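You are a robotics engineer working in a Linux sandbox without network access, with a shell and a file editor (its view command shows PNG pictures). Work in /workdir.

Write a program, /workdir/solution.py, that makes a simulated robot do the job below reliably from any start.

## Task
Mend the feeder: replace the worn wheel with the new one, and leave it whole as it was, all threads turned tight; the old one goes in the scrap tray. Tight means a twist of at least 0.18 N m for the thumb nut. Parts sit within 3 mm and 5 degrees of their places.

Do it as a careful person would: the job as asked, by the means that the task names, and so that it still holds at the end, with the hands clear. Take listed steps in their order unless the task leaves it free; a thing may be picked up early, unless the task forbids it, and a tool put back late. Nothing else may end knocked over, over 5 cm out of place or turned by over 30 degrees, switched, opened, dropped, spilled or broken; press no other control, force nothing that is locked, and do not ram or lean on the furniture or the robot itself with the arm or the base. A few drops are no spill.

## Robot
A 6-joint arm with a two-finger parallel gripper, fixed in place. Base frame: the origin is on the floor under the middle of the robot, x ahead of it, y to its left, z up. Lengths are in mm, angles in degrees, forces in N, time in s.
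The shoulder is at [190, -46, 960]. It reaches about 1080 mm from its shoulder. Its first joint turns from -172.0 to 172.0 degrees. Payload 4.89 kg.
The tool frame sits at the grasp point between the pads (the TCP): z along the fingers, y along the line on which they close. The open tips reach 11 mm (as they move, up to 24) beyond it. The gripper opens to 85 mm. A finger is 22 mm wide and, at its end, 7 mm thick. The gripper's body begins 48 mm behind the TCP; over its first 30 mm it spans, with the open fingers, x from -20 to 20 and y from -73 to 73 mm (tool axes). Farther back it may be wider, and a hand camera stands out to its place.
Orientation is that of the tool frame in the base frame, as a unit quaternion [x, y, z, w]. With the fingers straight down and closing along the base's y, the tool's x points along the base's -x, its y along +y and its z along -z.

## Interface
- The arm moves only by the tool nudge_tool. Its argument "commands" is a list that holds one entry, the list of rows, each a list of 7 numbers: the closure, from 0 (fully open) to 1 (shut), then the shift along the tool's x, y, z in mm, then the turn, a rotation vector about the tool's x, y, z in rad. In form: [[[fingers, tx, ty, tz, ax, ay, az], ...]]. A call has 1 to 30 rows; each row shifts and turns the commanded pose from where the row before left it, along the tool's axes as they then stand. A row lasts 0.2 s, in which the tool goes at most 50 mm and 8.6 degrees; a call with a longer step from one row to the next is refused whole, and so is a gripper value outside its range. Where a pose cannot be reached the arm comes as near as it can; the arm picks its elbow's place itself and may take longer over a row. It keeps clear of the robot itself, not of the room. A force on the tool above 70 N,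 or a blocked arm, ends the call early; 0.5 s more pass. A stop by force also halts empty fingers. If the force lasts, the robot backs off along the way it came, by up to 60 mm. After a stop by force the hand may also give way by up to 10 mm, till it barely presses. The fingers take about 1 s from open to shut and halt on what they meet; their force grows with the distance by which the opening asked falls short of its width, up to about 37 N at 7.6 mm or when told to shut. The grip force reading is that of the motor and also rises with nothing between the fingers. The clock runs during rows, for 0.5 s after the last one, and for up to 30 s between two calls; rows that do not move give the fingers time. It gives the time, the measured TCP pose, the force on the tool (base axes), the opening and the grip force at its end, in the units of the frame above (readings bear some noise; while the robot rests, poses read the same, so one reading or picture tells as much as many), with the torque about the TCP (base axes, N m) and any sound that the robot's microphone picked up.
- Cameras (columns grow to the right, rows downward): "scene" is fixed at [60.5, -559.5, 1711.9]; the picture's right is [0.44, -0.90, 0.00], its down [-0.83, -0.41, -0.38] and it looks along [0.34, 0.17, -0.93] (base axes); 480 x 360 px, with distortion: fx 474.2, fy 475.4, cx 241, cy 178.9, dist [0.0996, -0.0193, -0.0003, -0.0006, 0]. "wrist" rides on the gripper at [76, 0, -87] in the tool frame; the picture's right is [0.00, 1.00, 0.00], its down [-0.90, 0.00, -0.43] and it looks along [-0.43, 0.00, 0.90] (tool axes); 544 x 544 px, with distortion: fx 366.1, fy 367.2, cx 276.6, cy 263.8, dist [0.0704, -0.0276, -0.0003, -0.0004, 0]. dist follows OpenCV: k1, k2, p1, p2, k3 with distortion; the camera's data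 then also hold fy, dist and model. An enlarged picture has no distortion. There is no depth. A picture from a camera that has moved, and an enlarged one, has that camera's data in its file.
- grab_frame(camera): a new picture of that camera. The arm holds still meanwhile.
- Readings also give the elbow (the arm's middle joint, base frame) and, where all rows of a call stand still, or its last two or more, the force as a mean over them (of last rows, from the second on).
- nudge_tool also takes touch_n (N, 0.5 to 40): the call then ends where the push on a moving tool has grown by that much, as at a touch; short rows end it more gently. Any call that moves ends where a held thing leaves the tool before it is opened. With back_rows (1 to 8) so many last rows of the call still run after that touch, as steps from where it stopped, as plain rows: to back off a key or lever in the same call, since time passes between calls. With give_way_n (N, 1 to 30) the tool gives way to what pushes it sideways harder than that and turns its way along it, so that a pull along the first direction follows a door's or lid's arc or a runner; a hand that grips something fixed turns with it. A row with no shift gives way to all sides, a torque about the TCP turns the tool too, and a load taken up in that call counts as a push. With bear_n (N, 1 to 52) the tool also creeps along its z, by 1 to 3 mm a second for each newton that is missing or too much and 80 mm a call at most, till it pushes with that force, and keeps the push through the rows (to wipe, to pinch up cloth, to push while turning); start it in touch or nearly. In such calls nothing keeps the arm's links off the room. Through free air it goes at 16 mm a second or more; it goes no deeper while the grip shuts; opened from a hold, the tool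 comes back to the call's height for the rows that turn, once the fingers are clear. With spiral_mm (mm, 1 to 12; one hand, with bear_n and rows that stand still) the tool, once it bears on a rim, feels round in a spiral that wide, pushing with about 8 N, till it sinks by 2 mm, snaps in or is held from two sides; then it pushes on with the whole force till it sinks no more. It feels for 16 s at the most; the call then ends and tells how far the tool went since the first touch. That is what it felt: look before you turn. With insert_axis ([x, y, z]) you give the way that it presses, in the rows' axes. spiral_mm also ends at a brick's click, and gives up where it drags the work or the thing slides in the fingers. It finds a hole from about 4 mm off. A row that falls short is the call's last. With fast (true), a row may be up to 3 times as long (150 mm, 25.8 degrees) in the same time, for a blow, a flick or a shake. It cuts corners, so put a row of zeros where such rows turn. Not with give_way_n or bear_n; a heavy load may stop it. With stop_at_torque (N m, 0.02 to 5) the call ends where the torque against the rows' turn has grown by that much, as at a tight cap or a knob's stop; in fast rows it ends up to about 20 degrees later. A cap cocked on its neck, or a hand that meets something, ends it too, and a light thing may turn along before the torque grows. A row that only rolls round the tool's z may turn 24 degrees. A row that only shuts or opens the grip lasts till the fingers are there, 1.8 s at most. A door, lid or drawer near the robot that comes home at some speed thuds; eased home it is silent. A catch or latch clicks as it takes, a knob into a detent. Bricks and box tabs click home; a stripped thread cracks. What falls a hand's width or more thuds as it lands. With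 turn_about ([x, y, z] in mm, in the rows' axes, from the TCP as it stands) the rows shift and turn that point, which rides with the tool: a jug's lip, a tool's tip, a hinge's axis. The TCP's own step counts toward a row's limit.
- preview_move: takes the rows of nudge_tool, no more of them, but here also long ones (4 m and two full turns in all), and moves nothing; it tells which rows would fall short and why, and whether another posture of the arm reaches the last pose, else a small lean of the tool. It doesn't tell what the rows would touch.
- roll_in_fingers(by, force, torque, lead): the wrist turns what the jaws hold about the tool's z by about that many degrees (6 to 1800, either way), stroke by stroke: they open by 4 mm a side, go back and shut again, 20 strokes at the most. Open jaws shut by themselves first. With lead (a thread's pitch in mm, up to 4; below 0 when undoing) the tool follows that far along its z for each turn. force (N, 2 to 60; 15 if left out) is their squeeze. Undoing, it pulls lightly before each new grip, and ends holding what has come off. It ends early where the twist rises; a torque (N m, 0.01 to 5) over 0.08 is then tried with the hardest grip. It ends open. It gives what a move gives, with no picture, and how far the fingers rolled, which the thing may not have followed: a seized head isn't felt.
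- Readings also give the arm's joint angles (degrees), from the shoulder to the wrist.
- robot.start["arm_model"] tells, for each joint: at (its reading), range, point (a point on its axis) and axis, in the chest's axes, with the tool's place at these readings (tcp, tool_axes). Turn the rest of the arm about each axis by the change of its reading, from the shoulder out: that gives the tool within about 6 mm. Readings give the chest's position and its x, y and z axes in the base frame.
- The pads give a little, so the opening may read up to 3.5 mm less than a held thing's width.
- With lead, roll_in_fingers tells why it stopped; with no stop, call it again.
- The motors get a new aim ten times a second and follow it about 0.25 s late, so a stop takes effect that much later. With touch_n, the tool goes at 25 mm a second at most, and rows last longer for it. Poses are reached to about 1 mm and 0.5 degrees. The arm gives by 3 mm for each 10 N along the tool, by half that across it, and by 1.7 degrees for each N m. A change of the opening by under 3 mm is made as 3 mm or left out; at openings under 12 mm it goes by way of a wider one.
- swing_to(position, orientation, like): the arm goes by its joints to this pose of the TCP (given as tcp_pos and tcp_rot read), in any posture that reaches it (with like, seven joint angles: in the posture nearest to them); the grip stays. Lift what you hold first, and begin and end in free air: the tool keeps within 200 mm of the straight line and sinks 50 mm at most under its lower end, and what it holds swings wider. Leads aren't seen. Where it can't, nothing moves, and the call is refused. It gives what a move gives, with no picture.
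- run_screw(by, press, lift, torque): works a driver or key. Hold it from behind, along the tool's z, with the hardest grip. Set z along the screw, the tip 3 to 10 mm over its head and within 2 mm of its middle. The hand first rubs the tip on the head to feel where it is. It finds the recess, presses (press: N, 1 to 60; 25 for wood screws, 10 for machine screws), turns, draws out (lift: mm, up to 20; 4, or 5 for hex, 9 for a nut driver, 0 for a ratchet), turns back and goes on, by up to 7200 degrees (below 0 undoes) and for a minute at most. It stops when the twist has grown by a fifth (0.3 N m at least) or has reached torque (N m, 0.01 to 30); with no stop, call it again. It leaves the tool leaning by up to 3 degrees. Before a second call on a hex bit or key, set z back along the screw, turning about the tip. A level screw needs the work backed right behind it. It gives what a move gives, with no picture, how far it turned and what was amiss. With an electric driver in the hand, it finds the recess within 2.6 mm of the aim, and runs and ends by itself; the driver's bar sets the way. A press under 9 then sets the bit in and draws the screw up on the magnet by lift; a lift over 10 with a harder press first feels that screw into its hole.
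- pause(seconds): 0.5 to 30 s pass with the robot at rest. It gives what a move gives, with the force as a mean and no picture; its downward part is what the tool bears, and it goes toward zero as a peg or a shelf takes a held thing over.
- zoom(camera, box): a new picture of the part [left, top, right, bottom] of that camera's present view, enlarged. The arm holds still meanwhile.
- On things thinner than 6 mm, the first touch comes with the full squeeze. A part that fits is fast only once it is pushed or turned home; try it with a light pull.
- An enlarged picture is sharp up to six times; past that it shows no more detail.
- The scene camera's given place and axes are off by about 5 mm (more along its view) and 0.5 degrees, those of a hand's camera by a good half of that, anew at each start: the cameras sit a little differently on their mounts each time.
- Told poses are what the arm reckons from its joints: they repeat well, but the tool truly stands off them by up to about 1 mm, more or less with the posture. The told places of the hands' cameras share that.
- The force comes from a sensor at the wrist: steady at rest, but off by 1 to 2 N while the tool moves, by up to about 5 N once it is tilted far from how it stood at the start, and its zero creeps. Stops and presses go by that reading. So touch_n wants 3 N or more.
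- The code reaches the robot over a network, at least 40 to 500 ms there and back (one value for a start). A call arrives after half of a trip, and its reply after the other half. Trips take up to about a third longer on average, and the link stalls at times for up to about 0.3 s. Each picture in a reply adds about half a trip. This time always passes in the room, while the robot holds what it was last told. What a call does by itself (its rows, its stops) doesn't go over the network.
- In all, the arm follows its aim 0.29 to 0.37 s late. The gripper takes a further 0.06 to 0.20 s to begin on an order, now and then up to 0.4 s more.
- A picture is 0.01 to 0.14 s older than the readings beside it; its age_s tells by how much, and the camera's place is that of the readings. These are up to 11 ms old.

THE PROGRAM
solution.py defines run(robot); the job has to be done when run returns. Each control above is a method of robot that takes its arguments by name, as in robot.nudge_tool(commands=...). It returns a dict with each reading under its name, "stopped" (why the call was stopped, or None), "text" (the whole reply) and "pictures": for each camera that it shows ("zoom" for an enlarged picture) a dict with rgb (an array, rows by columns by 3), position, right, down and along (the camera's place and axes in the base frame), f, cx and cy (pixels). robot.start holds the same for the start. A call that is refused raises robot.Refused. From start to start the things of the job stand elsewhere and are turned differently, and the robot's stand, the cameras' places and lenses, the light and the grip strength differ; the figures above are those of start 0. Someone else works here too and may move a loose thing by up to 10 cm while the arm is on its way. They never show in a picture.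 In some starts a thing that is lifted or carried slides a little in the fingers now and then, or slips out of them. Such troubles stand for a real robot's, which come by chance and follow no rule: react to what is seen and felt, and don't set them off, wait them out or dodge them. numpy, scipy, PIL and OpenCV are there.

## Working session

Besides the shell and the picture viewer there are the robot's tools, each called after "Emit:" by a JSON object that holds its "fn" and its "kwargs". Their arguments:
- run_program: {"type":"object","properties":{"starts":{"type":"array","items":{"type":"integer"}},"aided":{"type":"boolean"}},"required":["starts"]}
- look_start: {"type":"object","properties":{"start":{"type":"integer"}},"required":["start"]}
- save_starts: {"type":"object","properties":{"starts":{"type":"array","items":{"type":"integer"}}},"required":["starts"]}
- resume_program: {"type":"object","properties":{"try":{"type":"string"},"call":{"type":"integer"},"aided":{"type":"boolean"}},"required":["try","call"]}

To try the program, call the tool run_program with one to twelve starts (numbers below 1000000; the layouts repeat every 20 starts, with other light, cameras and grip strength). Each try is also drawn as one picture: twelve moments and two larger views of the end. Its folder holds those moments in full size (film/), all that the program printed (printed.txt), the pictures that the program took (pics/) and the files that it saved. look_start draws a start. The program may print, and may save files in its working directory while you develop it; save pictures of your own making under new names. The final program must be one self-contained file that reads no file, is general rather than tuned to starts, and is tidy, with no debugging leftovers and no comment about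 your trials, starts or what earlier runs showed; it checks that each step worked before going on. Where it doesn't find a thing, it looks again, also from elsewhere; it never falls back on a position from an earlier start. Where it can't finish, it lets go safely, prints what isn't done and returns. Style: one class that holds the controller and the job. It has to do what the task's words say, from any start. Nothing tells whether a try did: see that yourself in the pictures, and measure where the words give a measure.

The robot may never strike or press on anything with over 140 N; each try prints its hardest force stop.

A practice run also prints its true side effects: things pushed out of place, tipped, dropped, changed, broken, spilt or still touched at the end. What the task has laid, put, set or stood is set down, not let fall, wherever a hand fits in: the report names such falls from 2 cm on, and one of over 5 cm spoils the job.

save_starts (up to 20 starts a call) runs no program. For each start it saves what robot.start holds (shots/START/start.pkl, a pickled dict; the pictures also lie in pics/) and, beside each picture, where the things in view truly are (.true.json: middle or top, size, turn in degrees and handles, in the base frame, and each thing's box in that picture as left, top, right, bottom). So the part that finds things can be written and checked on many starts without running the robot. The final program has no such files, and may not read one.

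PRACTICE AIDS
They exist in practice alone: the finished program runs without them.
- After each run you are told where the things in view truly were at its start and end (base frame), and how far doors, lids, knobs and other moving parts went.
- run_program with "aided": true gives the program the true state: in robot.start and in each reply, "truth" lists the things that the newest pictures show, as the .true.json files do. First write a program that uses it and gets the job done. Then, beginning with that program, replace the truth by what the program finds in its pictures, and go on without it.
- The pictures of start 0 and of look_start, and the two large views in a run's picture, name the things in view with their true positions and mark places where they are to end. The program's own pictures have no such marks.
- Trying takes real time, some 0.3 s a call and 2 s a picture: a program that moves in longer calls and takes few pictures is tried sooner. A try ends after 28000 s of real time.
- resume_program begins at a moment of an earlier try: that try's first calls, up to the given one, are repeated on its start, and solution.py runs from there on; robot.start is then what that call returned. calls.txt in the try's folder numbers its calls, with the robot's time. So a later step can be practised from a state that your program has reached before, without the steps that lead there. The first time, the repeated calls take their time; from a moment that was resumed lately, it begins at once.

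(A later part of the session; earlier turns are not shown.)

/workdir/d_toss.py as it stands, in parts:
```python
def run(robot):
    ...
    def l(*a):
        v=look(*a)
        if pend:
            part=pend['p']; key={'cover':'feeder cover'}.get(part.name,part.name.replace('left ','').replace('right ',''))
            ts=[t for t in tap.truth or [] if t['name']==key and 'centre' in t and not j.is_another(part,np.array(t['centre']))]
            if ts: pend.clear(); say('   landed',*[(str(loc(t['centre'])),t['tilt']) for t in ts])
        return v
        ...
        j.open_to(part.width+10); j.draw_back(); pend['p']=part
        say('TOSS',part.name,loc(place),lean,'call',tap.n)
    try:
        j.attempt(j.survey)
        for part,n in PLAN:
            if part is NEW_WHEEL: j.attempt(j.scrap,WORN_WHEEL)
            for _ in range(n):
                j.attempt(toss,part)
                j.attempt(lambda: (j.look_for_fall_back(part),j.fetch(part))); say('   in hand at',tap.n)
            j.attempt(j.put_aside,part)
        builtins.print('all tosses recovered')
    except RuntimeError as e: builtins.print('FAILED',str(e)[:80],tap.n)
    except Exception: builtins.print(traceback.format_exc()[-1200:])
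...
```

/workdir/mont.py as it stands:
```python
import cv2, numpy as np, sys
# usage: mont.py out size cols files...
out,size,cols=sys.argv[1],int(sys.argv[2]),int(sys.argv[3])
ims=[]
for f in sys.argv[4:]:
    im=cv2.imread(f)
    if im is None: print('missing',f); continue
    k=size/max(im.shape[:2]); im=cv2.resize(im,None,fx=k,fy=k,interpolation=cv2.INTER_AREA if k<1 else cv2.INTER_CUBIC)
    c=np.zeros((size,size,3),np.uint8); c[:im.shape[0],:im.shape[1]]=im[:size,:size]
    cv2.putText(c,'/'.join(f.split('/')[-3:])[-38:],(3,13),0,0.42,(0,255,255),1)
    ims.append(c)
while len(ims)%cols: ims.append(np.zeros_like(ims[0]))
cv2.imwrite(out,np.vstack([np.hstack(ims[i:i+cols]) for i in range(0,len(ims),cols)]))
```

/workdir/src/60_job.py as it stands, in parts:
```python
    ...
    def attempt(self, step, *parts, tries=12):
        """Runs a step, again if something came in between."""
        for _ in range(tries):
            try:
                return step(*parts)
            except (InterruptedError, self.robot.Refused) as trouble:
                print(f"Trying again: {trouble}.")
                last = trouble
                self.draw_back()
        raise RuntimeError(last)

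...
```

Emit:
{"fn": "run_program", "kwargs": {"starts": [12,16,3,5,18,19,9,0], "aided": true}}

```text
start 12: the program ran to its end; ended at 1374 s after 818 calls; force stops 0; side effects: feeder nut on the floor; picture: runs/019_start12/film.png
truly, at the start (base frame, mm): new wheel middle [849.0, 425.0, 748.0], turned 139.0 degrees; feeder cover middle [730.0, 355.0, 835.0], turned 0.0 degrees; thumb nut middle [688.0, 355.0, 846.0], turned 0.0 degrees; thumb nut middle [772.0, 355.0, 846.0], turned 0.0 degrees; worn wheel middle [730.0, 355.0, 809.0], turned 0.0 degrees; scrap tray top [520.0, 307.0, 744.0], turned -10.0 degrees
truly, at the end (base frame, mm): new wheel middle [849.0, 425.0, 748.0], turned 139.0 degrees; feeder cover middle [730.0, 355.0, 835.0], turned 0.0 degrees; thumb nut middle [610.0, 395.0, 747.0], turned -148.0 degrees; worn wheel middle [730.0, 355.0, 809.0], turned 0.0 degrees; scrap tray top [520.0, 307.0, 744.0], turned -10.0 degrees; feeder leaflet middle [801.0, 607.0, 873.0], turned -1.0 degrees; scrap tray middle [520.0, 307.0, 752.0], turned -10.0 degrees
FAILED the right thumb nut was not found 818

start 16: the program ran to its end; ended at 761 s after 393 calls; force stops 0; side effects: none; picture: runs/019_start16/film.png
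truly, at the start (base frame, mm): new wheel middle [624.0, -697.0, 748.0], turned 102.0 degrees; feeder cover middle [505.0, -580.0, 835.0], turned -90.0 degrees; thumb nut middle [505.0, -538.0, 846.0], turned -90.0 degrees; thumb nut middle [505.0, -622.0, 846.0], turned -90.0 degrees; worn wheel middle [505.0, -580.0, 809.0], turned -90.0 degrees; scrap tray top [376.0, -667.0, 744.0], turned -137.0 degrees; scrap tray middle [376.0, -667.0, 752.0], turned -137.0 degrees
truly, at the end (base frame, mm): new wheel middle [624.0, -697.0, 748.0], turned 102.0 degrees; feeder cover middle [505.0, -580.0, 835.0], turned -90.0 degrees; thumb nut middle [710.0, -656.0, 747.0], turned 138.0 degrees; thumb nut middle [505.0, -622.0, 846.0], turned -90.0 degrees; scrap tray top [376.0, -667.0, 744.0], turned -137.0 degrees; feeder leaflet middle [815.0, -624.0, 873.0], turned -79.0 degrees; scrap tray middle [376.0, -667.0, 752.0], turned -137.0 degrees
FAILED the fingers did not close on the left thumb nut 393

start 3: the program ran to its end; ended at 1174 s after 731 calls; force stops 0; side effects: none; picture: runs/019_start3/film.png
truly, at the start (base frame, mm): new wheel middle [796.0, 322.0, 748.0], turned -155.0 degrees; feeder cover middle [630.0, 355.0, 835.0], turned 0.0 degrees; thumb nut middle [588.0, 355.0, 846.0], turned 0.0 degrees; thumb nut middle [672.0, 355.0, 846.0], turned 0.0 degrees; scrap tray top [454.0, 322.0, 744.0], turned -80.0 degrees; yellow plug middle [173.0, 233.0, 747.0], turned -90.0 degrees; blue plug middle [105.0, 295.0, 746.0], turned -90.0 degrees; scrap tray middle [454.0, 322.0, 752.0], turned -80.0 degrees
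truly, at the end (base frame, mm): new wheel middle [796.0, 322.0, 748.0], turned -155.0 degrees; spacer bush middle [630.0, 355.0, 824.0], turned 0.0 degrees; feeder cover middle [500.0, 350.0, 765.0], turned 10.0 degrees; thumb nut middle [531.0, 425.0, 747.0], turned 164.0 degrees; thumb nut middle [610.0, 455.0, 747.0], turned -66.0 degrees; worn wheel middle [630.0, 355.0, 809.0], turned 0.0 degrees; scrap tray top [444.0, 324.0, 744.0], turned -80.0 degrees
FAILED the cover was not found 731

start 5: the program ran to its end; ended at 831 s after 448 calls; force stops 0; side effects: none; picture: runs/019_start5/film.png
truly, at the start (base frame, mm): new wheel middle [427.0, -743.0, 748.0], turned -112.0 degrees; spacer bush middle [455.0, -630.0, 824.0], turned -90.0 degrees; feeder cover middle [455.0, -630.0, 835.0], turned -90.0 degrees; thumb nut middle [455.0, -588.0, 846.0], turned -90.0 degrees; thumb nut middle [455.0, -672.0, 846.0], turned -90.0 degrees; worn wheel middle [455.0, -630.0, 809.0], turned -90.0 degrees; scrap tray top [485.0, -473.0, 744.0], turned 33.0 degrees
truly, at the end (base frame, mm): new wheel middle [427.0, -743.0, 748.0], turned -112.0 degrees; feeder cover middle [455.0, -630.0, 835.0], turned -90.0 degrees; thumb nut middle [473.0, -527.0, 757.0], turned -16.0 degrees; thumb nut middle [455.0, -672.0, 846.0], turned -90.0 degrees; scrap tray top [488.0, -479.0, 744.0], turned 33.0 degrees; scrap tray middle [488.0, -479.0, 752.0], turned 33.0 degrees; feeder leaflet middle [715.0, -554.0, 873.0], turned -92.0 degrees
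FAILED the left thumb nut was not found 448

start 18: the program ran to its end; ended at 1933 s after 1048 calls; force stops 0; side effects: none; picture: runs/019_start18/film.png
truly, at the start (base frame, mm): new wheel middle [537.0, 475.0, 748.0], turned 137.0 degrees; feeder cover middle [580.0, 355.0, 835.0], turned 0.0 degrees; thumb nut middle [538.0, 355.0, 846.0], turned 0.0 degrees; thumb nut middle [622.0, 355.0, 846.0], turned 0.0 degrees; worn wheel middle [580.0, 355.0, 809.0], turned 0.0 degrees; scrap tray top [344.0, 307.0, 744.0], turned -28.0 degrees; insulating tape middle [220.0, 745.0, 749.0], turned 180.0 degrees; scrap tray middle [344.0, 307.0, 752.0], turned -28.0 degrees
truly, at the end (base frame, mm): new wheel middle [543.0, 484.0, 748.0], turned 135.0 degrees; spacer bush middle [460.0, 315.0, 747.0], turned 90.0 degrees; feeder cover middle [380.0, 465.0, 744.0], turned 150.0 degrees; thumb nut middle [469.0, 415.0, 747.0], turned 128.0 degrees; thumb nut middle [450.0, 365.0, 747.0], turned 78.0 degrees; worn wheel middle [580.0, 355.0, 809.0], turned 0.0 degrees; scrap tray top [343.0, 306.0, 744.0], turned -29.0 degrees; scrap tray middle [343.0, 306.0, 752.0], turned -29.0 degrees; yellow plug middle [123.0, 233.0, 747.0], turned -90.0 degrees; feeder leaflet middle [633.0, 671.0, 873.0], turned -15.0 degrees; blue plug middle [55.0, 295.0, 746.0], turned -90.0 degrees
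all tosses recovered

start 19: the program ran to its end; ended at 643 s after 420 calls; force stops 0; side effects: feeder nut on the floor; picture: runs/019_start19/film.png
truly, at the start (base frame, mm): new wheel middle [796.0, 182.0, 748.0], turned -42.0 degrees; feeder cover middle [580.0, 355.0, 835.0], turned 0.0 degrees; thumb nut middle [538.0, 355.0, 846.0], turned 0.0 degrees; thumb nut middle [622.0, 355.0, 846.0], turned 0.0 degrees; worn wheel middle [580.0, 355.0, 809.0], turned 0.0 degrees; scrap tray top [433.0, 455.0, 744.0], turned -100.0 degrees; scrap tray middle [433.0, 455.0, 752.0], turned -100.0 degrees
truly, at the end (base frame, mm): new wheel middle [796.0, 182.0, 748.0], turned -42.0 degrees; feeder cover middle [580.0, 355.0, 835.0], turned 0.0 degrees; thumb nut middle [622.0, 355.0, 846.0], turned 0.0 degrees; worn wheel middle [580.0, 355.0, 809.0], turned 0.0 degrees; scrap tray top [433.0, 455.0, 744.0], turned -100.0 degrees; scrap tray middle [433.0, 455.0, 752.0], turned -100.0 degrees; feeder leaflet middle [566.0, 680.0, 873.0], turned -8.0 degrees
FAILED the left thumb nut was not found 420

start 9: the program ran to its end; ended at 364 s after 222 calls; force stops 0; side effects: feeder nut on the floor; picture: runs/019_start9/film.png
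truly, at the start (base frame, mm): new wheel middle [366.0, -524.0, 748.0], turned -84.0 degrees; feeder cover middle [405.0, -680.0, 835.0], turned -90.0 degrees; thumb nut middle [405.0, -638.0, 846.0], turned -90.0 degrees; thumb nut middle [405.0, -722.0, 846.0], turned -90.0 degrees; worn wheel middle [405.0, -680.0, 809.0], turned -90.0 degrees; scrap tray top [459.0, -459.0, 744.0], turned -68.0 degrees; wiring chart middle [734.0, 50.0, 873.0], turned -90.0 degrees; insulating tape middle [795.0, -320.0, 749.0], turned 90.0 degrees; blue plug middle [345.0, -154.0, 746.0], turned -180.0 degrees; scrap tray middle [459.0, -459.0, 752.0], turned -68.0 degrees
truly, at the end (base frame, mm): new wheel middle [366.0, -524.0, 748.0], turned -84.0 degrees; spacer bush middle [405.0, -680.0, 824.0], turned -90.0 degrees; feeder cover middle [405.0, -680.0, 835.0], turned -90.0 degrees; thumb nut middle [405.0, -722.0, 846.0], turned -90.0 degrees; worn wheel middle [405.0, -680.0, 809.0], turned -90.0 degrees; scrap tray top [459.0, -459.0, 744.0], turned -68.0 degrees; feeder leaflet middle [725.0, -700.0, 873.0], turned -106.0 degrees; scrap tray middle [459.0, -459.0, 752.0], turned -68.0 degrees
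FAILED the left thumb nut was not found 222

start 0: the program ran to its end; ended at 598 s after 324 calls; force stops 0; side effects: none; picture: runs/019_start0/film.png
truly, at the start (base frame, mm): new wheel middle [350.0, -444.0, 748.0], turned -169.0 degrees; spacer bush middle [455.0, -530.0, 824.0], turned -90.0 degrees; feeder cover middle [455.0, -530.0, 835.0], turned -90.0 degrees; thumb nut middle [455.0, -488.0, 846.0], turned -90.0 degrees; thumb nut middle [455.0, -572.0, 846.0], turned -90.0 degrees; worn wheel middle [455.0, -530.0, 809.0], turned -90.0 degrees; scrap tray top [431.0, -285.0, 744.0], turned -124.0 degrees
truly, at the end (base frame, mm): new wheel middle [349.0, -444.0, 748.0], turned -170.0 degrees; feeder cover middle [455.0, -530.0, 835.0], turned -90.0 degrees; thumb nut middle [502.0, -543.0, 753.0], turned 89.0 degrees; thumb nut middle [455.0, -572.0, 846.0], turned -90.0 degrees; feeder leaflet middle [641.0, -425.0, 873.0], turned -93.0 degrees; scrap tray middle [431.0, -285.0, 752.0], turned -124.0 degrees
FAILED the left thumb nut was not found 324
```

```bash
cd /workdir; for k in 12 16 3 5 18 19 9 0; do echo "== $k"; cat runs/019_start$k/toss.txt | sed 's/thumb nut//; s/Trying again: //; s/landed//; s/in hand at/OK/; s/\[heard\]//' | awk '/^TOSS/{printf "\n"} {$1=$1; printf "%s | ", substr($0,1,64)}' | cut -c1-420; echo; done
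```

```text
== 12
31 the nuts were not seen from enough sides. | 132 thud 132 227.8 open_to<toss | 
TOSS left [ 85 28 130] 0 call 134 | ('[85 27 7]', 0) | 148 the left is not where it was seen. | 163 the left is not where it was seen. | 179 the left is not where it was seen. | 196 the fingers met something on their way down. | 214 the fingers met something on their way down. | 232 the fingers met something on their way down. | 250 the fingers met something on their way down. | OK 272 | 275 thud 275 479.0 open_to<to
TOSS left [-31 -23 130] -50 call 277 | ('[-144 -84 12]', 90) | 305 the fingers met something on their way down. | 319 the fingers met something on their way down. | 334 the fingers met something on their way down. | 348 the fingers met something on their way down. | 362 the fingers met something on their way down. | 376 the fingers met something on their way down. | 390 the fingers met something on their way down. | 
TOSS left [-49 16 148] -35 call 498 | ('[-98 -71 36]', 91) | OK 582 | 
TOSS left [-27 71 74] 0 call 587 | ('[-27 72 7]', 0) | 600 the left is not where it was seen. | 615 the left is not where it was seen. | 630 the left is not where it was seen. | OK 650 | 705 thud 705 1192.9 open_to<toss | 706 thud 706 1194.1 open_to<draw_back<toss | 
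TOSS right [ 6 7 142] -50 call 707 | ('[ 776 -250 -728]', 90) | 

== 16

TOSS left [-23 45 113] 0 call 103 | ('[19 56 12]', 90) | 147 the fingers did not close on the left . | OK 192 | 194 thud 194 373.9 open_to<toss | 
TOSS left [-41 42 134] -35 call 196 | ('[ 97 192 7]', 180) | 219 the fingers did not close on the left . | 235 the fingers did not close on the left . | 250 the fingers did not close on the left . | 266 the fingers did not close on the left . | 281 the fingers did not close on the left . | 297 the fingers did not close on the left . | 314 the fingers did not close on the left . | 329 the fingers did not close on the 

== 3
99 thud 99 168.7 open_to<toss | 
TOSS left [ 74 -25 149] 0 call 101 | ('[ 74 -25 7]', 0) | OK 119 | 
TOSS left [-139 -9 84] -35 call 124 | ('[-200 -35 11]', 180) | 137 the fingers met something on their way down. | 151 the fingers met something on their way down. | 165 the fingers met something on their way down. | OK 287 | 
TOSS left [-105 41 87] -35 call 292 | ('[-100 99 36]', 91) | 331 the left is not where it was seen. | OK 383 | 
TOSS left [-113 -39 60] 0 call 389 | ('[-112 -39 7]', 0) | OK 407 | 
TOSS right [105 70 47] 0 call 467 | ('[89 64 12]', 90) | 505 the fingers did not close on the right . | OK 599 | 
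TOSS right [ 17 -21 134] -50 call 603 | ('[ 156 -171 12]', 90) | OK 666 | 
TOSS cover [-115 0 143] 0 call 690 | ('[-129 -6 25]', 17) | 

== 5

TOSS left [-133 19 65] 0 call 101 | ('[-133 19 12]', 0) | 115 the fingers met something on their way down. | 131 the fingers met something on their way down. | 147 the fingers met something on their way down. | 164 the fingers met something on their way down. | 180 the fingers met something on their way down. | 197 the fingers met something on their way down. | OK 217 | 
TOSS left [-127 -13 99] -50 call 222 | ('[-155 -74 8]', 180) | 241 the left slipped out of the fingers. | OK 315 | 316 the left slipped out of the fingers. | 
TOSS left [-102 14 104] 0 call 346 | ('[-103 18 18]', 57) | 

== 18
101 thud 101 202.1 open_to<toss | 
TOSS left [-18 -4 136] -50 call 103 | 127 the fingers did not close on the left . | ('[ 36 -84 7]', 180) | 148 the fingers did not close on the left . | OK 243 | 245 thud 245 462.2 open_to<toss | 
TOSS left [-52 2 148] -35 call 247 | ('[-132 89 36]', 92) | 322 the left is not where it was seen. | 337 the left is not where it was seen. | 352 the left is not where it was seen. | OK 372 | 
TOSS left [83 77 75] 0 call 376 | ('[84 77 7]', 0) | OK 395 | 
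TOSS left [-11 7 148] -35 call 400 | ('[-20 -11 106]', 0) | 449 the left is not where it was seen. | 521 the left is not where it was seen. | OK 598 | 
TOSS right [ 84 36 111] 0 call 656 | ('[85 36 7]', 0) | OK 674 | 677 thud 677 1268.1 open_to<toss | 
TOSS right [-47 22 145] -35 call 679 | ('[-167 130 7]', 180) | OK 757 | 
TOSS cover [ -2 54 143] 0 call 782 | ('[ 31 132 4]', 180) | OK 801 | 
TOSS cover [-89 67 110] 0 call 805 | 820 the fingers met something on their way down. | 837 the fingers met something on their way down. | 855 the fingers met something on their way down. | 873 the fingers met something on their way down. | 891 the fingers met something on their way down. | OK 913 | 
TOSS cover [-120 -37 67] 0 call 920 | ('[-126 -34 4]', 180) | OK 940 | 
TOSS cover [ 51 47 142] 0 call 945 | ('[37 95 8]', 4) | OK 965 | 
TOSS spacer bush [-102 39 78] 0 call 991 | ('[-101 38 7]', 0) | OK 1010 | 1013 thud 1013 1876.7 open_to<toss | 
TOSS spacer bush [-73 -19 118] -35 call 1015 | ('[-28 -64 7]', 0) | OK 1038 | 

== 19
102 thud 102 170.9 open_to<toss | 
TOSS left [-82 15 132] -35 call 104 | ('[-175 -37 7]', 180) | OK 192 | 
TOSS left [-132 -13 91] 0 call 196 | ('[-129 -13 7]', 0) | OK 214 | 
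TOSS left [129 -36 95] -35 call 218 | ('[152 -58 12]', 90) | OK 265 | 268 thud, thud, thud, thud 268 427.0 open_to<draw_back<toss | 
TOSS left [-96 15 106] -35 call 269 | ('[ 797 -802 -728]', 90) | 

== 9
99 thud 99 171.2 open_to<toss | 100 thud 100 172.4 open_to<draw_back<toss | 
TOSS left [-10 -25 136] -35 call 101 | ('[ -931 -1105 -728]', 90) | 

== 0

TOSS left [-73 -10 144] -35 call 102 | ('[ -43 -135 7]', 180) | OK 181 | 
TOSS left [14 79 93] 0 call 185 | ('[13 47 13]', 151) | 
```

```bash
cd /workdir && f(){ sed -n "/^$2 /,/^$3 /p" runs/019_start$1/log.txt | grep -v "grab look\|sightings\|draw_back\|open_to<grasp" | sed 's/left thumb nut/L/; s/<stand_up//; s/<pick_up//; s/j7=[-0-9.]* //; s/Mz[-0-9.]* //; s/ t[0-9.]* nudg//' | cut -c1-150; echo; }; f 12 139 147; f 12 190 196; f 12 298 305; f 16 210 219; f 3 130 137; f 5 108 115; f 18 812 820
```

```text
191 travel<grasp p[820.6, 382.9, 904.8] F[-0.7, -0.2, 0.0] o37.7/0   
192 travel<grasp p[820.5, 382.9, 843.9] F[-0.2, -0.3, 0.0] o37.7/0   
193 travel<grasp p[820.9, 383.1, 800.7] F[-0.5, -0.4, 0.2] o37.7/0 {'touch_n': 6.0}  
195 t326.0 zoom look_closely<inspect<grasp p[820.9, 383.1, 800.8] F[-0.8, -0.7, 0.3] o37.7/0   
   # inspect 'L', [814.46, 382.6 , 758.86], [ 1.03,  0.09, -3.1 ], 'upright', 0
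196 reach_down<grasp p[820.8, 383.1, 771.0] F[-0.4, -0.5, 1.0] o37.7/0 {'touch_n': 5.0} stopped in row 9: the force on the tool changed by as much a 

300 t509.7 zoom look_closely<inspect<find p[584.2, 272.7, 930.5] F[-0.5, -0.1, 0.1] o40.8/0   
   # inspect 'L', [584.16, 272.33, 755.4 ], [ 2.5 , -1.48, -2.8 ], 'on its side', 110
   # best_stance 'L', [586.66, 270.85, 771.95], 110, 0.0, 79.4
302 travel<grasp p[586.7, 271.5, 905.6] F[-0.3, -0.1, 0.2] o36.9/0   
303 travel<grasp p[587.1, 269.4, 802.0] F[-0.2, -0.5, 0.3] o36.9/0   
304 centre_on<reach_down<grasp p[586.4, 271.6, 802.2] F[-0.4, -0.5, 0.7] o36.9/0   
305 reach_down<grasp p[586.7, 271.1, 787.9] F[-0.3, 0.1, 1.2] o36.9/0 {'touch_n': 5.0} stopped in row 6: the force on the tool changed by as much a 

210 travel<overlook<find p[661.5, -637.9, 930.5] F[0.2, 0.1, 0.4] o41.3/0   
214 t401.4 zoom look_closely<inspect<find p[661.6, -637.8, 930.5] F[0.3, 0.1, 0.1] o41.3/0   
   # inspect 'L', [ 695.64, -674.25,  754.9 ], [ 0.97, -0.83, -3.39], 'upside down', 0
216 travel<grasp p[687.4, -674.5, 904.6] F[0.3, 1.5, -0.3] o37.3/0   
217 travel<grasp p[688.6, -675.0, 803.6] F[0.8, 1.4, 0.2] o37.3/0   
218 reach_down<grasp p[688.2, -675.6, 773.7] F[0.7, 1.5, 0.7] o37.3/0 {'touch_n': 5.0}  
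219 open_to<squeeze<grasp p[687.6, -676.3, 777.3] F[-0.2, 1.4, 5.3] o0.0/34   

132 t218.5 zoom look_closely<inspect<find p[428.6, 321.5, 930.0] F[-0.1, -0.6, 0.1] o40.8/0   
   # inspect 'L', [428.44, 321.59, 759.3 ], [-0.21,  0.28, -9.09], 'upside down', 0
   # best_stance 'L', [428.23, 321.88, 770.16], 90, 0.0, 88.3
134 travel<grasp p[428.5, 322.0, 905.6] F[0.5, -0.2, 0.2] o36.9/0   
135 travel<grasp p[427.5, 321.4, 800.5] F[0.5, -0.8, 0.6] o36.9/0   
136 centre_on<reach_down<grasp p[429.0, 322.1, 800.4] F[0.2, -0.2, 0.7] o36.9/0   
137 reach_down<grasp p[427.8, 322.3, 787.8] F[-0.1, -0.4, 1.3] o36.9/0 {'touch_n': 5.0} stopped in row 6: the force on the tool changed by as much a 
```

```bash
cd /workdir && cat > lz.py <<'E'
import sys,subprocess
# lz.py RUN k:call ... : last zoom before that call ('k:call:f' = last zoom from find)
fs=[]
for a in sys.argv[2:]:
    k,c,*m=a.split(':'); r=f'runs/{sys.argv[1]}_start{k}'
    L=open(r+'/log.txt').read().split('\n')
    z=[i for i,l in enumerate(L) if ' zoom ' in l and int(l.split()[0])<=int(c) and (not m or '<find' in l)][-1]
    fs.append(f'{r}/v{int(L[z].split()[0]):03d}.jpg'); print(a,L[z].split()[0],*[x.strip()[:110] for x in L[z+1:z+3] if '#' in x])
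subprocess.run(['python3','mont.py','m.png','400','4',*fs])
E
python3 lz.py 019 12:148 12:196 12:305 12:600 16:219 3:137 5:115 18:820 18:322 18:449 3:331 5:360:f
```

```text
12:148 148 # inspect 'left thumb nut', [814.07, 382.54, 758.65], None
12:196 195 # inspect 'left thumb nut', [814.46, 382.6 , 758.86], [ 1.03,  0.09, -3.1 ], 'upright', 0
12:305 300 # inspect 'left thumb nut', [584.16, 272.33, 755.4 ], [ 2.5 , -1.48, -2.8 ], 'on its side', 110 # best_stance 'left thumb nut', [586.66, 270.85, 771.95], 110, 0.0, 79.4
12:600 600 # inspect 'left thumb nut', [703.02, 427.19, 757.05], None
16:219 214 # inspect 'left thumb nut', [ 695.64, -674.25,  754.9 ], [ 0.97, -0.83, -3.39], 'upside down', 0
3:137 132 # inspect 'left thumb nut', [428.44, 321.59, 759.3 ], [-0.21,  0.28, -9.09], 'upside down', 0 # best_stance 'left thumb nut', [428.23, 321.88, 770.16], 90, 0.0, 88.3
5:115 114 # inspect 'left thumb nut', [ 473.5 , -496.9 ,  758.44], [-0.07,  0.32,  0.22], 'upright', 0
18:820 818 # inspect 'cover', [529.23, 436.01, 748.52], [ 0.12,  0.04, -0.53], 'upright', 164
18:322 322 # inspect 'left thumb nut', [448.15, 374.11, 764.23], None
18:449 449 # inspect 'left thumb nut', [556.55, 342.44, 863.22], None
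3:331 331 # inspect 'left thumb nut', [535.36, 458.72, 755.35], [-4.54, -2.27, -2.85], 'on its side', 13
5:360:f 359 # inspect 'left thumb nut', [ 416.54, -725.61,  754.4 ], None
```

View /workdir/m.png

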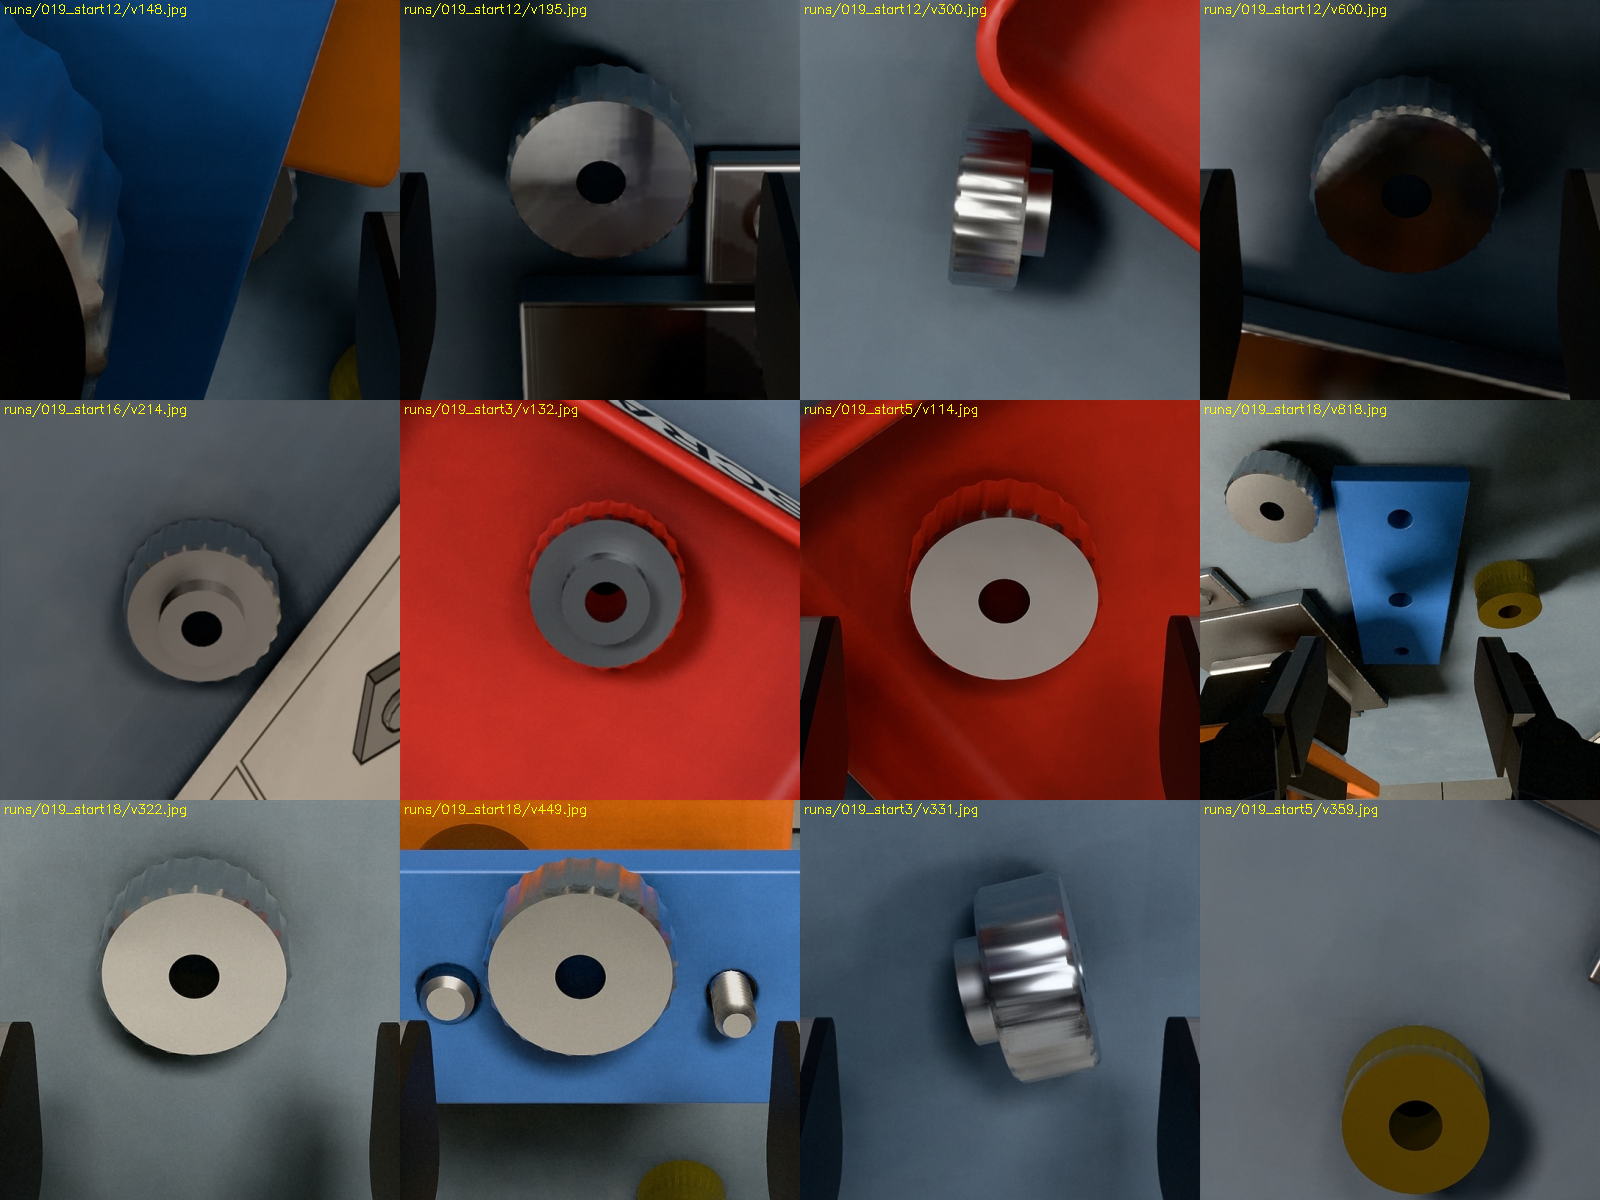

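```bash
cd /workdir && f(){ awk -v a=$2 -v b=$3 '/^[0-9]/{n=$1} n>=a&&n<=b' runs/019_start$1/log.txt | grep -v "grab look\|sightings\|draw_back\|open_to<grasp\|overlook\|zoom" | sed 's/[a-z]* thumb nut/N/; s/<stand_up//; s/<pick_up//; s/j7=[-0-9.]* //; s/Mz[-0-9.]* //; s/ t[0-9.]* nudg//; s/{.*}//' | cut -c1-110; echo; }; f 16 140 147; f 3 498 505; f 5 236 241; f 3 316 331; python3 lz.py 019 16:147 3:505 3:326:f 5:241  >/dev/null; cp m.png m3.png; for a in 5:352 0:192 3:694; do k=${a%:*}; n=${a#*:}; grep -m3 -A1 "^\($(seq -s'\|' $n $((n+25)))\) .*zoom look_closely<inspect" runs/019_start$k/log.txt | cut -c1-90; done
```

```text
   # inspect 'N', [ 505.75, -440.59,  754.9 ], [-1.09,  3.55, -2.8 ], 'on its side', -84
144 travel<grasp p[503.7, -424.2, 904.8] F[1.2, 0.0, -0.9] o37.3/0   
145 travel<grasp p[502.6, -424.4, 796.4] F[1.2, 0.1, -0.2] o37.3/0   
146 reach_down<grasp p[503.7, -425.0, 767.3] F[1.3, 0.0, 0.2] o37.3/0   
147 open_to<squeeze<grasp p[503.6, -424.9, 767.2] F[1.1, 0.2, -0.3] o0.0/31   

   # inspect 'N', [612.41, 465.72, 755.3 ], [-2.69,  0.16, -2.8 ], 'on its side', -10
502 travel<grasp p[596.6, 468.3, 905.5] F[-1.0, -0.5, -1.3] o36.9/0   
503 travel<grasp p[597.4, 468.6, 797.3] F[-0.1, -0.3, -0.7] o36.9/0   
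504 reach_down<grasp p[597.0, 467.6, 767.2] F[-0.7, -0.2, -1.0] o36.9/0   
505 open_to<squeeze<grasp p[597.0, 467.6, 767.2] F[-0.8, -0.4, -1.2] o0.0/29   

237 travel<grasp p[371.1, -473.7, 904.4] F[0.2, 0.3, 0.9] o36.7/0   
238 travel<grasp p[371.5, -474.0, 801.9] F[-0.2, 0.2, 1.5] o36.7/0   
239 reach_down<grasp p[371.4, -474.5, 771.2] F[-0.2, 0.4, 1.5] o36.7/0   
240 open_to<squeeze<grasp p[371.3, -474.5, 772.4] F[-0.7, 0.4, 4.1] o24.9/41   
   # note_hold 'N', [ 6.01,  0.  , 23.81], 34.99
241 move_to_height<grasp p[371.1, -474.1, 793.1] F[0.0, 0.5, 0.4] o0.0/33  stopped in row 3: the held thing le

   # inspect 'N', [533.02, 458.67, 755.3 ], [2.34, 0.06, 0.05], 'upright', 0
   # best_stance 'N', [535.36, 458.72, 766.7 ], 90, 0.0, 0.0
328 travel<grasp p[534.7, 458.8, 905.4] F[0.4, -0.9, -0.6] o36.9/0   
329 travel<grasp p[535.8, 458.5, 796.3] F[0.8, -1.4, -0.4] o36.9/0   
   # inspect 'N', [535.36, 458.72, 755.35], [-4.54, -2.27, -2.85], 'on its side', 13

354 t645.1 zoom look_closely<inspect<find<stand_up p[479.0, -532.8, 928.5] j7=-11.5 F[-0.2
   # inspect 'left thumb nut', [ 479.18, -532.84,  754.4 ], None
--
359 t652.1 zoom look_closely<inspect<find<stand_up p[416.5, -725.8, 930.3] j7=-9.8 F[0.3, 
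   # inspect 'left thumb nut', [ 416.54, -725.61,  754.4 ], None
--
367 t667.9 zoom look_closely<inspect<find<stand_up p[478.0, -530.8, 929.7] j7=98.6 F[0.3, 
   # inspect 'left thumb nut', [ 478.25, -530.69,  754.4 ], None
193 t364.9 zoom look_closely<inspect<find<stand_up p[507.3, -543.8, 930.1] j7=-10.9 F[0.5,
   # inspect 'left thumb nut', [ 507.09, -543.99,  755.2 ], None
--
202 t381.1 zoom look_closely<inspect<find<stand_up p[504.1, -543.3, 929.9] j7=99.2 F[0.1, 
   # inspect 'left thumb nut', [ 503.04, -543.48,  755.2 ], None
--
207 t390.0 zoom look_closely<inspect<find<stand_up p[455.6, -460.5, 929.5] j7=-12.8 F[0.5,
   # inspect 'left thumb nut', [ 456.06, -460.47,  755.2 ], None
```

```bash
cd /workdir; ls; wc -l src/*.py; cat src/00_head.py src/10_motion.py
```

```text
build.sh
col.py
d_drop.py
d_full.py
d_nut.py
d_survey.py
d_toss.py
dev_tail.py
ed.py
lib.py
lz.py
m.png
m2.png
m3.png
mont.py
off.py
pics
runs
shots
solution.py
src
src_018
start0
t1.py
t10.py
t11.py
t12.py
t13.py
t14.py
t15.py
t16.py
t17.py
t18.py
t19.pkl
t19.py
t2.py
t20.py
t21.py
t22.py
t3.py
t4.py
t5.py
t6.py
t7.py
t8.py
t9.py
tab.py
zooms.pkl
   93 src/00_head.py
  166 src/10_motion.py
  292 src/20_vision.py
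  152 src/30_feeder.py
  334 src/40_bench.py
  324 src/50_handling.py
  113 src/60_job.py
 1474 total
"""Replace the worn drive wheel of the filament feeder and put the feeder together again.

Lengths are in mm, angles in degrees, forces in N and torques in N m. Places are in the robot's
base frame unless a comment says otherwise.
"""
from itertools import product
from types import SimpleNamespace as Record

import cv2
import numpy as np
from scipy import ndimage
from scipy.optimize import least_squares
from scipy.spatial.transform import Rotation

UP = np.array([0.0, 0.0, 1.0])

# The feeder. Heights count from the bench top, whose own height is measured by touch.
USUAL_BENCH_HEIGHT = 740.0
STUD_OFFSET = 42.0
STUD_TOP = 111.0
SHAFT_TOP = 102.0
THREAD_PITCH = 1.0
THREAD_LENGTH = 6.3
TIGHT = 0.18
DRAW_UP = 0.3

# The feeder without its parts, as boxes: the span along it, the span from front to back, the height.
BASE_PLATE = ((-61.0, 61.0), (-41.0, 41.0), 4.0)
DECK = ((-56.0, 56.0), (-27.0, 39.0), 61.0)
FEEDER_BOXES = [BASE_PLATE, DECK, ((-83.0, 83.0), (-13.0, 13.0), 9.0), ((-71.0, 71.0), (9.0, 19.0), 73.0),
                ((-56.0, 56.0), (12.0, 39.0), 78.0), ((-5.0, 5.0), (-5.0, 5.0), SHAFT_TOP),
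                ((-48.0, -36.0), (-6.0, 6.0), STUD_TOP), ((36.0, 48.0), (-6.0, 6.0), STUD_TOP)]

# The parts. width: what the fingers take; face, bore: the widths of the top face and of its hole;
# rounding: how ill-defined that face's outer edge is; collar: the height of a narrower foot; side, seat:
# the stud (-1, 1) or shaft (0) that the part sits on, and the height of its underside there; grip: how
# far over its top the TCP stands; play: by how much the fingers open beyond its width in the feeder.
NUTS = [Record(name=name, colour="grey", length=26.0, width=26.0, height=15.0, face=24.4, bore=6.7, rounding=0.15,
               collar=5.0, side=side, seat=99.0, grip=12.0, play=10.0)
        for name, side in (("left thumb nut", -1), ("right thumb nut", 1))]
NUT = NUTS[0]
COLLAR_WIDTH = 14.0
COVER = Record(name="cover", colour="blue", length=112.0, width=40.0, height=8.0, face=None, bore=9.6, stud_bore=7.7,
               rounding=0.3, collar=0.0, side=0, seat=91.0, grip=16.0, play=12.0)
BUSH = Record(name="spacer bush", colour="grey", length=18.0, width=18.0, height=13.0, face=18.0, bore=8.7,
              rounding=0.0, collar=0.0, side=0, seat=77.0, grip=14.0, play=10.0)
WORN_WHEEL, NEW_WHEEL = (Record(name=name, colour=colour, length=24.0, width=24.0, height=16.0, face=24.0, bore=8.7,
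                                rounding=0.0, collar=0.0, side=0, seat=61.0, grip=14.5, play=6.0)
                         for name, colour in (("worn wheel", "brown"), ("new wheel", "brass")))
TRAY = Record(name="scrap tray", length=110.0, width=90.0, height=25.0, floor=4.0)
UPRIGHT, LYING, INVERTED = "upright", "on its side", "upside down"

# The hand.
FULL_OPENING = 85.0
TIP_REACH = 24.0
WRIST_RANGE = 165.0
ROLL_PER_ROW = 23.95
STROKE_ROWS = 13
SURVEY_HEIGHT = 340.0
CLEAR_HEIGHT = 165.0
CLOSE_HEIGHT = 190.0
TURNING_LEAN = 35.0
TURNED_LEAN = -54.0

# The map of the bench around the feeder.
MAP_REACH = 540.0
OWN_GROUND = 320.0
MAP_CELL = 2.0
TALLEST = 280.0
UNKNOWN, FREE, LOW = range(3)


class FeederRepair:
    """The controller of the arm and the job. A step that may be tried again raises
    InterruptedError; one that cannot be finished raises RuntimeError."""

    def __init__(self, robot):
        self.robot = robot
        self.now = robot.start
        self.aim = self.hand_turn()
        self.closure = 0.0
        self.mount_error = np.zeros(6)
        self.bench = USUAL_BENCH_HEIGHT
        self.bench_tints = None
        self.feeder = None
        self.map = None
        self.held = None
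        self.hold = None
        self.fitted = [*NUTS, COVER, BUSH, WORN_WHEEL]
        self.turns_undone = {nut.name: 0.0 for nut in NUTS}
        self.last_seen = {}
        self.failed_stances = []

    # ------------------------------------------------------------------ the arm's geometry

    @staticmethod
    def heading(yaw):
        return np.array([np.cos(np.radians(yaw)), np.sin(np.radians(yaw)), 0.0])

    @staticmethod
    def spin(yaw):
        return Rotation.from_euler("z", yaw, degrees=True).as_matrix()

    @classmethod
    def attitude(cls, yaw, lean=0.0):
        """The tool's axes with the fingers down and the camera looking along yaw. A lean swings
        the finger tips away from the camera's side."""
        tipped = Rotation.from_euler("y", 180.0 - lean, degrees=True).as_matrix()
        return cls.spin(yaw) @ tipped

    def hand_place(self):
        return np.array(self.now["tcp_pos"], float)

    def hand_turn(self):
        return Rotation.from_quat(self.now["tcp_rot"]).as_matrix()

    def hand_angles(self):
        """The commanded yaw, counted on through full turns as the wrist is wound, and lean."""
        joints = self.now["joint angles"]
        wound = joints[0] - joints[6]
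        yaw = np.degrees(np.arctan2(-self.aim[0, 1], self.aim[1, 1]))
        lean = np.degrees(np.arctan2(self.aim[:, 2] @ self.heading(yaw), -self.aim[2, 2]))
        return wound + (yaw - wound + 180.0) % 360.0 - 180.0, lean

    def bearing(self, place):
        """The direction of a place from the arm's first joint."""
        pivot = self.robot.start["arm_model"]["point"][0]
        return np.degrees(np.arctan2(place[1] - pivot[1], place[0] - pivot[0]))

    def forward(self, joints):
        """The joints' points and axes, and the tool's place and axes, at these joint angles."""
        model = self.robot.start["arm_model"]
        turn = np.array(self.robot.start["chest axes"], float).T
        shift = np.array(self.robot.start["chest position"], float)
        changes = np.radians(joints - np.array(model["at"]))
        steps = Rotation.from_rotvec(np.array(model["axis"]) * changes[:, None]).as_matrix()
        points, axes = [], []
        for point, axis, step in zip(np.array(model["point"]), np.array(model["axis"]), steps):
            points.append(shift + turn @ point)
            axes.append(turn @ axis)
            turn = turn @ step
            shift = points[-1] - turn @ point
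        return np.array(points), np.array(axes), shift + turn @ model["tcp"], turn @ np.array(model["tool_axes"]).T

    def posture(self, place, yaw, lean=0.0):
        """The joint angles for a tool pose, or None where the arm does not reach it with ease."""
        wanted = self.attitude(yaw, lean)
        base = self.bearing(place) - 12.0
        joints = np.array([base, 25.0, 0.0, 85.0, 110.0, 90.0, base - yaw])
        for _ in range(25):
            points, axes, tcp, turn = self.forward(joints)
            miss = np.r_[place - tcp, 300.0 * Rotation.from_matrix(wanted @ turn.T).as_rotvec()]
            if np.linalg.norm(miss) < 1.0:
                limits = np.array(self.robot.start["arm_model"]["range"])
                inside = np.all((joints >= limits[:, 0]) & (joints <= limits[:, 1]))
                easy = 22.0 < joints[3] < 145.0 and 20.0 < joints[5] < 160.0 and abs(joints[6]) < WRIST_RANGE
                return joints if inside and easy else None
            slopes = np.c_[np.cross(axes, tcp - points), 300.0 * axes].T
            change = np.degrees(slopes.T @ np.linalg.solve(slopes @ slopes.T + 100.0 * np.eye(6), miss))
            joints = joints + change * min(1.0, 25.0 / np.abs(change).max())
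        return None

    def unwound(self, place, yaw):
        """The same yaw, by full turns as near as can be to the middle of the wrist's range."""
        middle = self.bearing(place) - 12.0
        return middle + (yaw - middle + 180.0) % 360.0 - 180.0

    # ------------------------------------------------------------------ moving

    def send(self, rows, **options):
        """Runs rows and keeps track of the commanded axes. Tells whether all rows ran."""
        rows = [[self.closure] + [float(value) for value in row] for row in rows]
        self.now = self.robot.nudge_tool(commands=[rows], **options)
        stopped = self.now["stopped"]
        if stopped or "bear_n" in options:
            self.aim = self.hand_turn()
        else:
            for row in rows:
                self.aim = self.aim @ Rotation.from_rotvec(row[4:]).as_matrix()
            drift = Rotation.from_matrix(self.aim.T @ self.hand_turn()).as_rotvec()
            self.aim = self.aim @ Rotation.from_rotvec(0.25 * drift).as_matrix()
        if self.held and (self.now["opening"] < self.hold.width - 6.0 or "left the tool" in str(stopped)):
            part, self.held = self.held, None
            self.last_seen[part.name] = Record(centre=self.hand_place(), yaw=self.hand_angles()[0] + self.hold.flip)
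            raise InterruptedError(f"the {part.name} slipped out of the fingers")
        if stopped and not options:
            raise InterruptedError(f"the arm was stopped: {stopped}")
        return not stopped

    def follow(self, poses, **options):
        """Goes through poses, one row each. Tells whether it got to the last."""
        place, turn, rows = self.hand_place(), self.aim, []
        for next_place, next_turn in poses:
            shift = np.round(turn.T @ (next_place - place), 1)
            twist = np.round(Rotation.from_matrix(turn.T @ next_turn).as_rotvec(), 3)
            place, turn = place + turn @ shift, turn @ Rotation.from_rotvec(twist).as_matrix()
            rows.append(np.r_[shift, twist])
        return all(self.send(rows[first:first + 30], **options) for first in range(0, len(rows), 30))

    def move(self, place, yaw=None, lean=None, step=35.0, **options):
        """Goes straight to a pose, by rows of at most step mm."""
        start, angles = self.hand_place(), np.array(self.hand_angles())
        change = np.array([0.0 if yaw is None else yaw - angles[0], 0.0 if lean is None else lean - angles[1]])
        count = int(np.ceil(max(np.linalg.norm(place - start) / step, np.linalg.norm(change) / 7.5, 1.0)))
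        shares = np.arange(1, count + 1) / count
        return self.follow([(start + s * (place - start), self.attitude(*(angles + s * change))) for s in shares],
                           **options)

    def move_to_height(self, height, step=25.0, **options):
        return self.move(np.r_[self.hand_place()[:2], height], step=step, **options)

    def travel(self, place, yaw, lean=0.0):
        """Goes to a pose, over whatever stands in the way, and feels its way down where room is scarce.
        A part is carried as low as the way allows, so that it does not fall far if it slips."""
        start, end = np.r_[self.hand_place(), self.hand_angles()], np.r_[place, yaw, lean]
        span = max(np.linalg.norm((end - start)[:2]), 2.0 * np.linalg.norm((end - start)[3:]))
        path = np.linspace(start, end, int(span / 6.0) + 2)
        along = np.linspace(0.0, span, len(path))
        lowest = np.array([pose[2] + 8.0 - self.headroom(pose[:3], *pose[3:], margin=10, floor=14.0) for pose in path])
        lowest = np.minimum(lowest, self.bench + SURVEY_HEIGHT)
        roomy = max(lowest[-1], end[2])
        if not self.held:
            lowest = np.maximum(lowest, np.maximum(path[:, 2], self.bench + CLEAR_HEIGHT))
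        lowest[[0, -1]] = np.maximum(lowest, path[:, 2])[[0, -1]]
        path[:, 2] = np.max(lowest - 2.0 * np.abs(along[:, None] - along), 1)
        step = 16.0 if self.held else 40.0
        if path[0, 2] > start[2] + 2.0:
            self.move_to_height(path[0, 2], step=0.7 * step)
        legs = np.diff(path, axis=0)
        rows = np.cumsum(np.r_[0.0, np.maximum(np.linalg.norm(legs[:, :3], axis=1) / step,
                                               np.linalg.norm(legs[:, 3:], axis=1) / 7.0)])
        stops = np.linspace(0.0, rows[-1], int(rows[-1]) + 2)[1:]
        poses = np.transpose([np.interp(stops, rows, column) for column in path.T])
        self.follow([(pose[:3], self.attitude(*pose[3:])) for pose in poses])
        if path[-1, 2] > roomy + 1.0:
            self.move(np.r_[place[:2], roomy], yaw, lean, step=0.7 * step)
        if roomy > end[2] + 1.0 and not self.move(place, yaw, lean, step=5.0, touch_n=6.0):
            raise InterruptedError("the hand met something on its way down")

    def centre_on(self, target, within, offset=np.zeros(3)):
        """Trims the pose until a point that rides with the tool stands over the target."""
        for _ in range(4):
            miss = (target - self.hand_place() - self.hand_turn() @ offset) * [1.0, 1.0, 0.0]
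            if np.linalg.norm(miss) < within:
                return
            self.move(self.hand_place() + miss)

    def open_to(self, width):
        self.held = None
        self.closure = float(np.clip(1.0 - width / FULL_OPENING, 0.0, 1.0))
        self.send([np.zeros(6)])

    def roll(self, degrees, rows=1, **options):
        """Turns the tool about its own axis, clockwise from above, by so much in each row."""
        return self.send([[0.0, 0.0, 0.0, 0.0, 0.0, round(np.radians(degrees), 3)]] * rows, **options)

    def rest(self, rows):
        self.send([np.zeros(6)] * rows)
```

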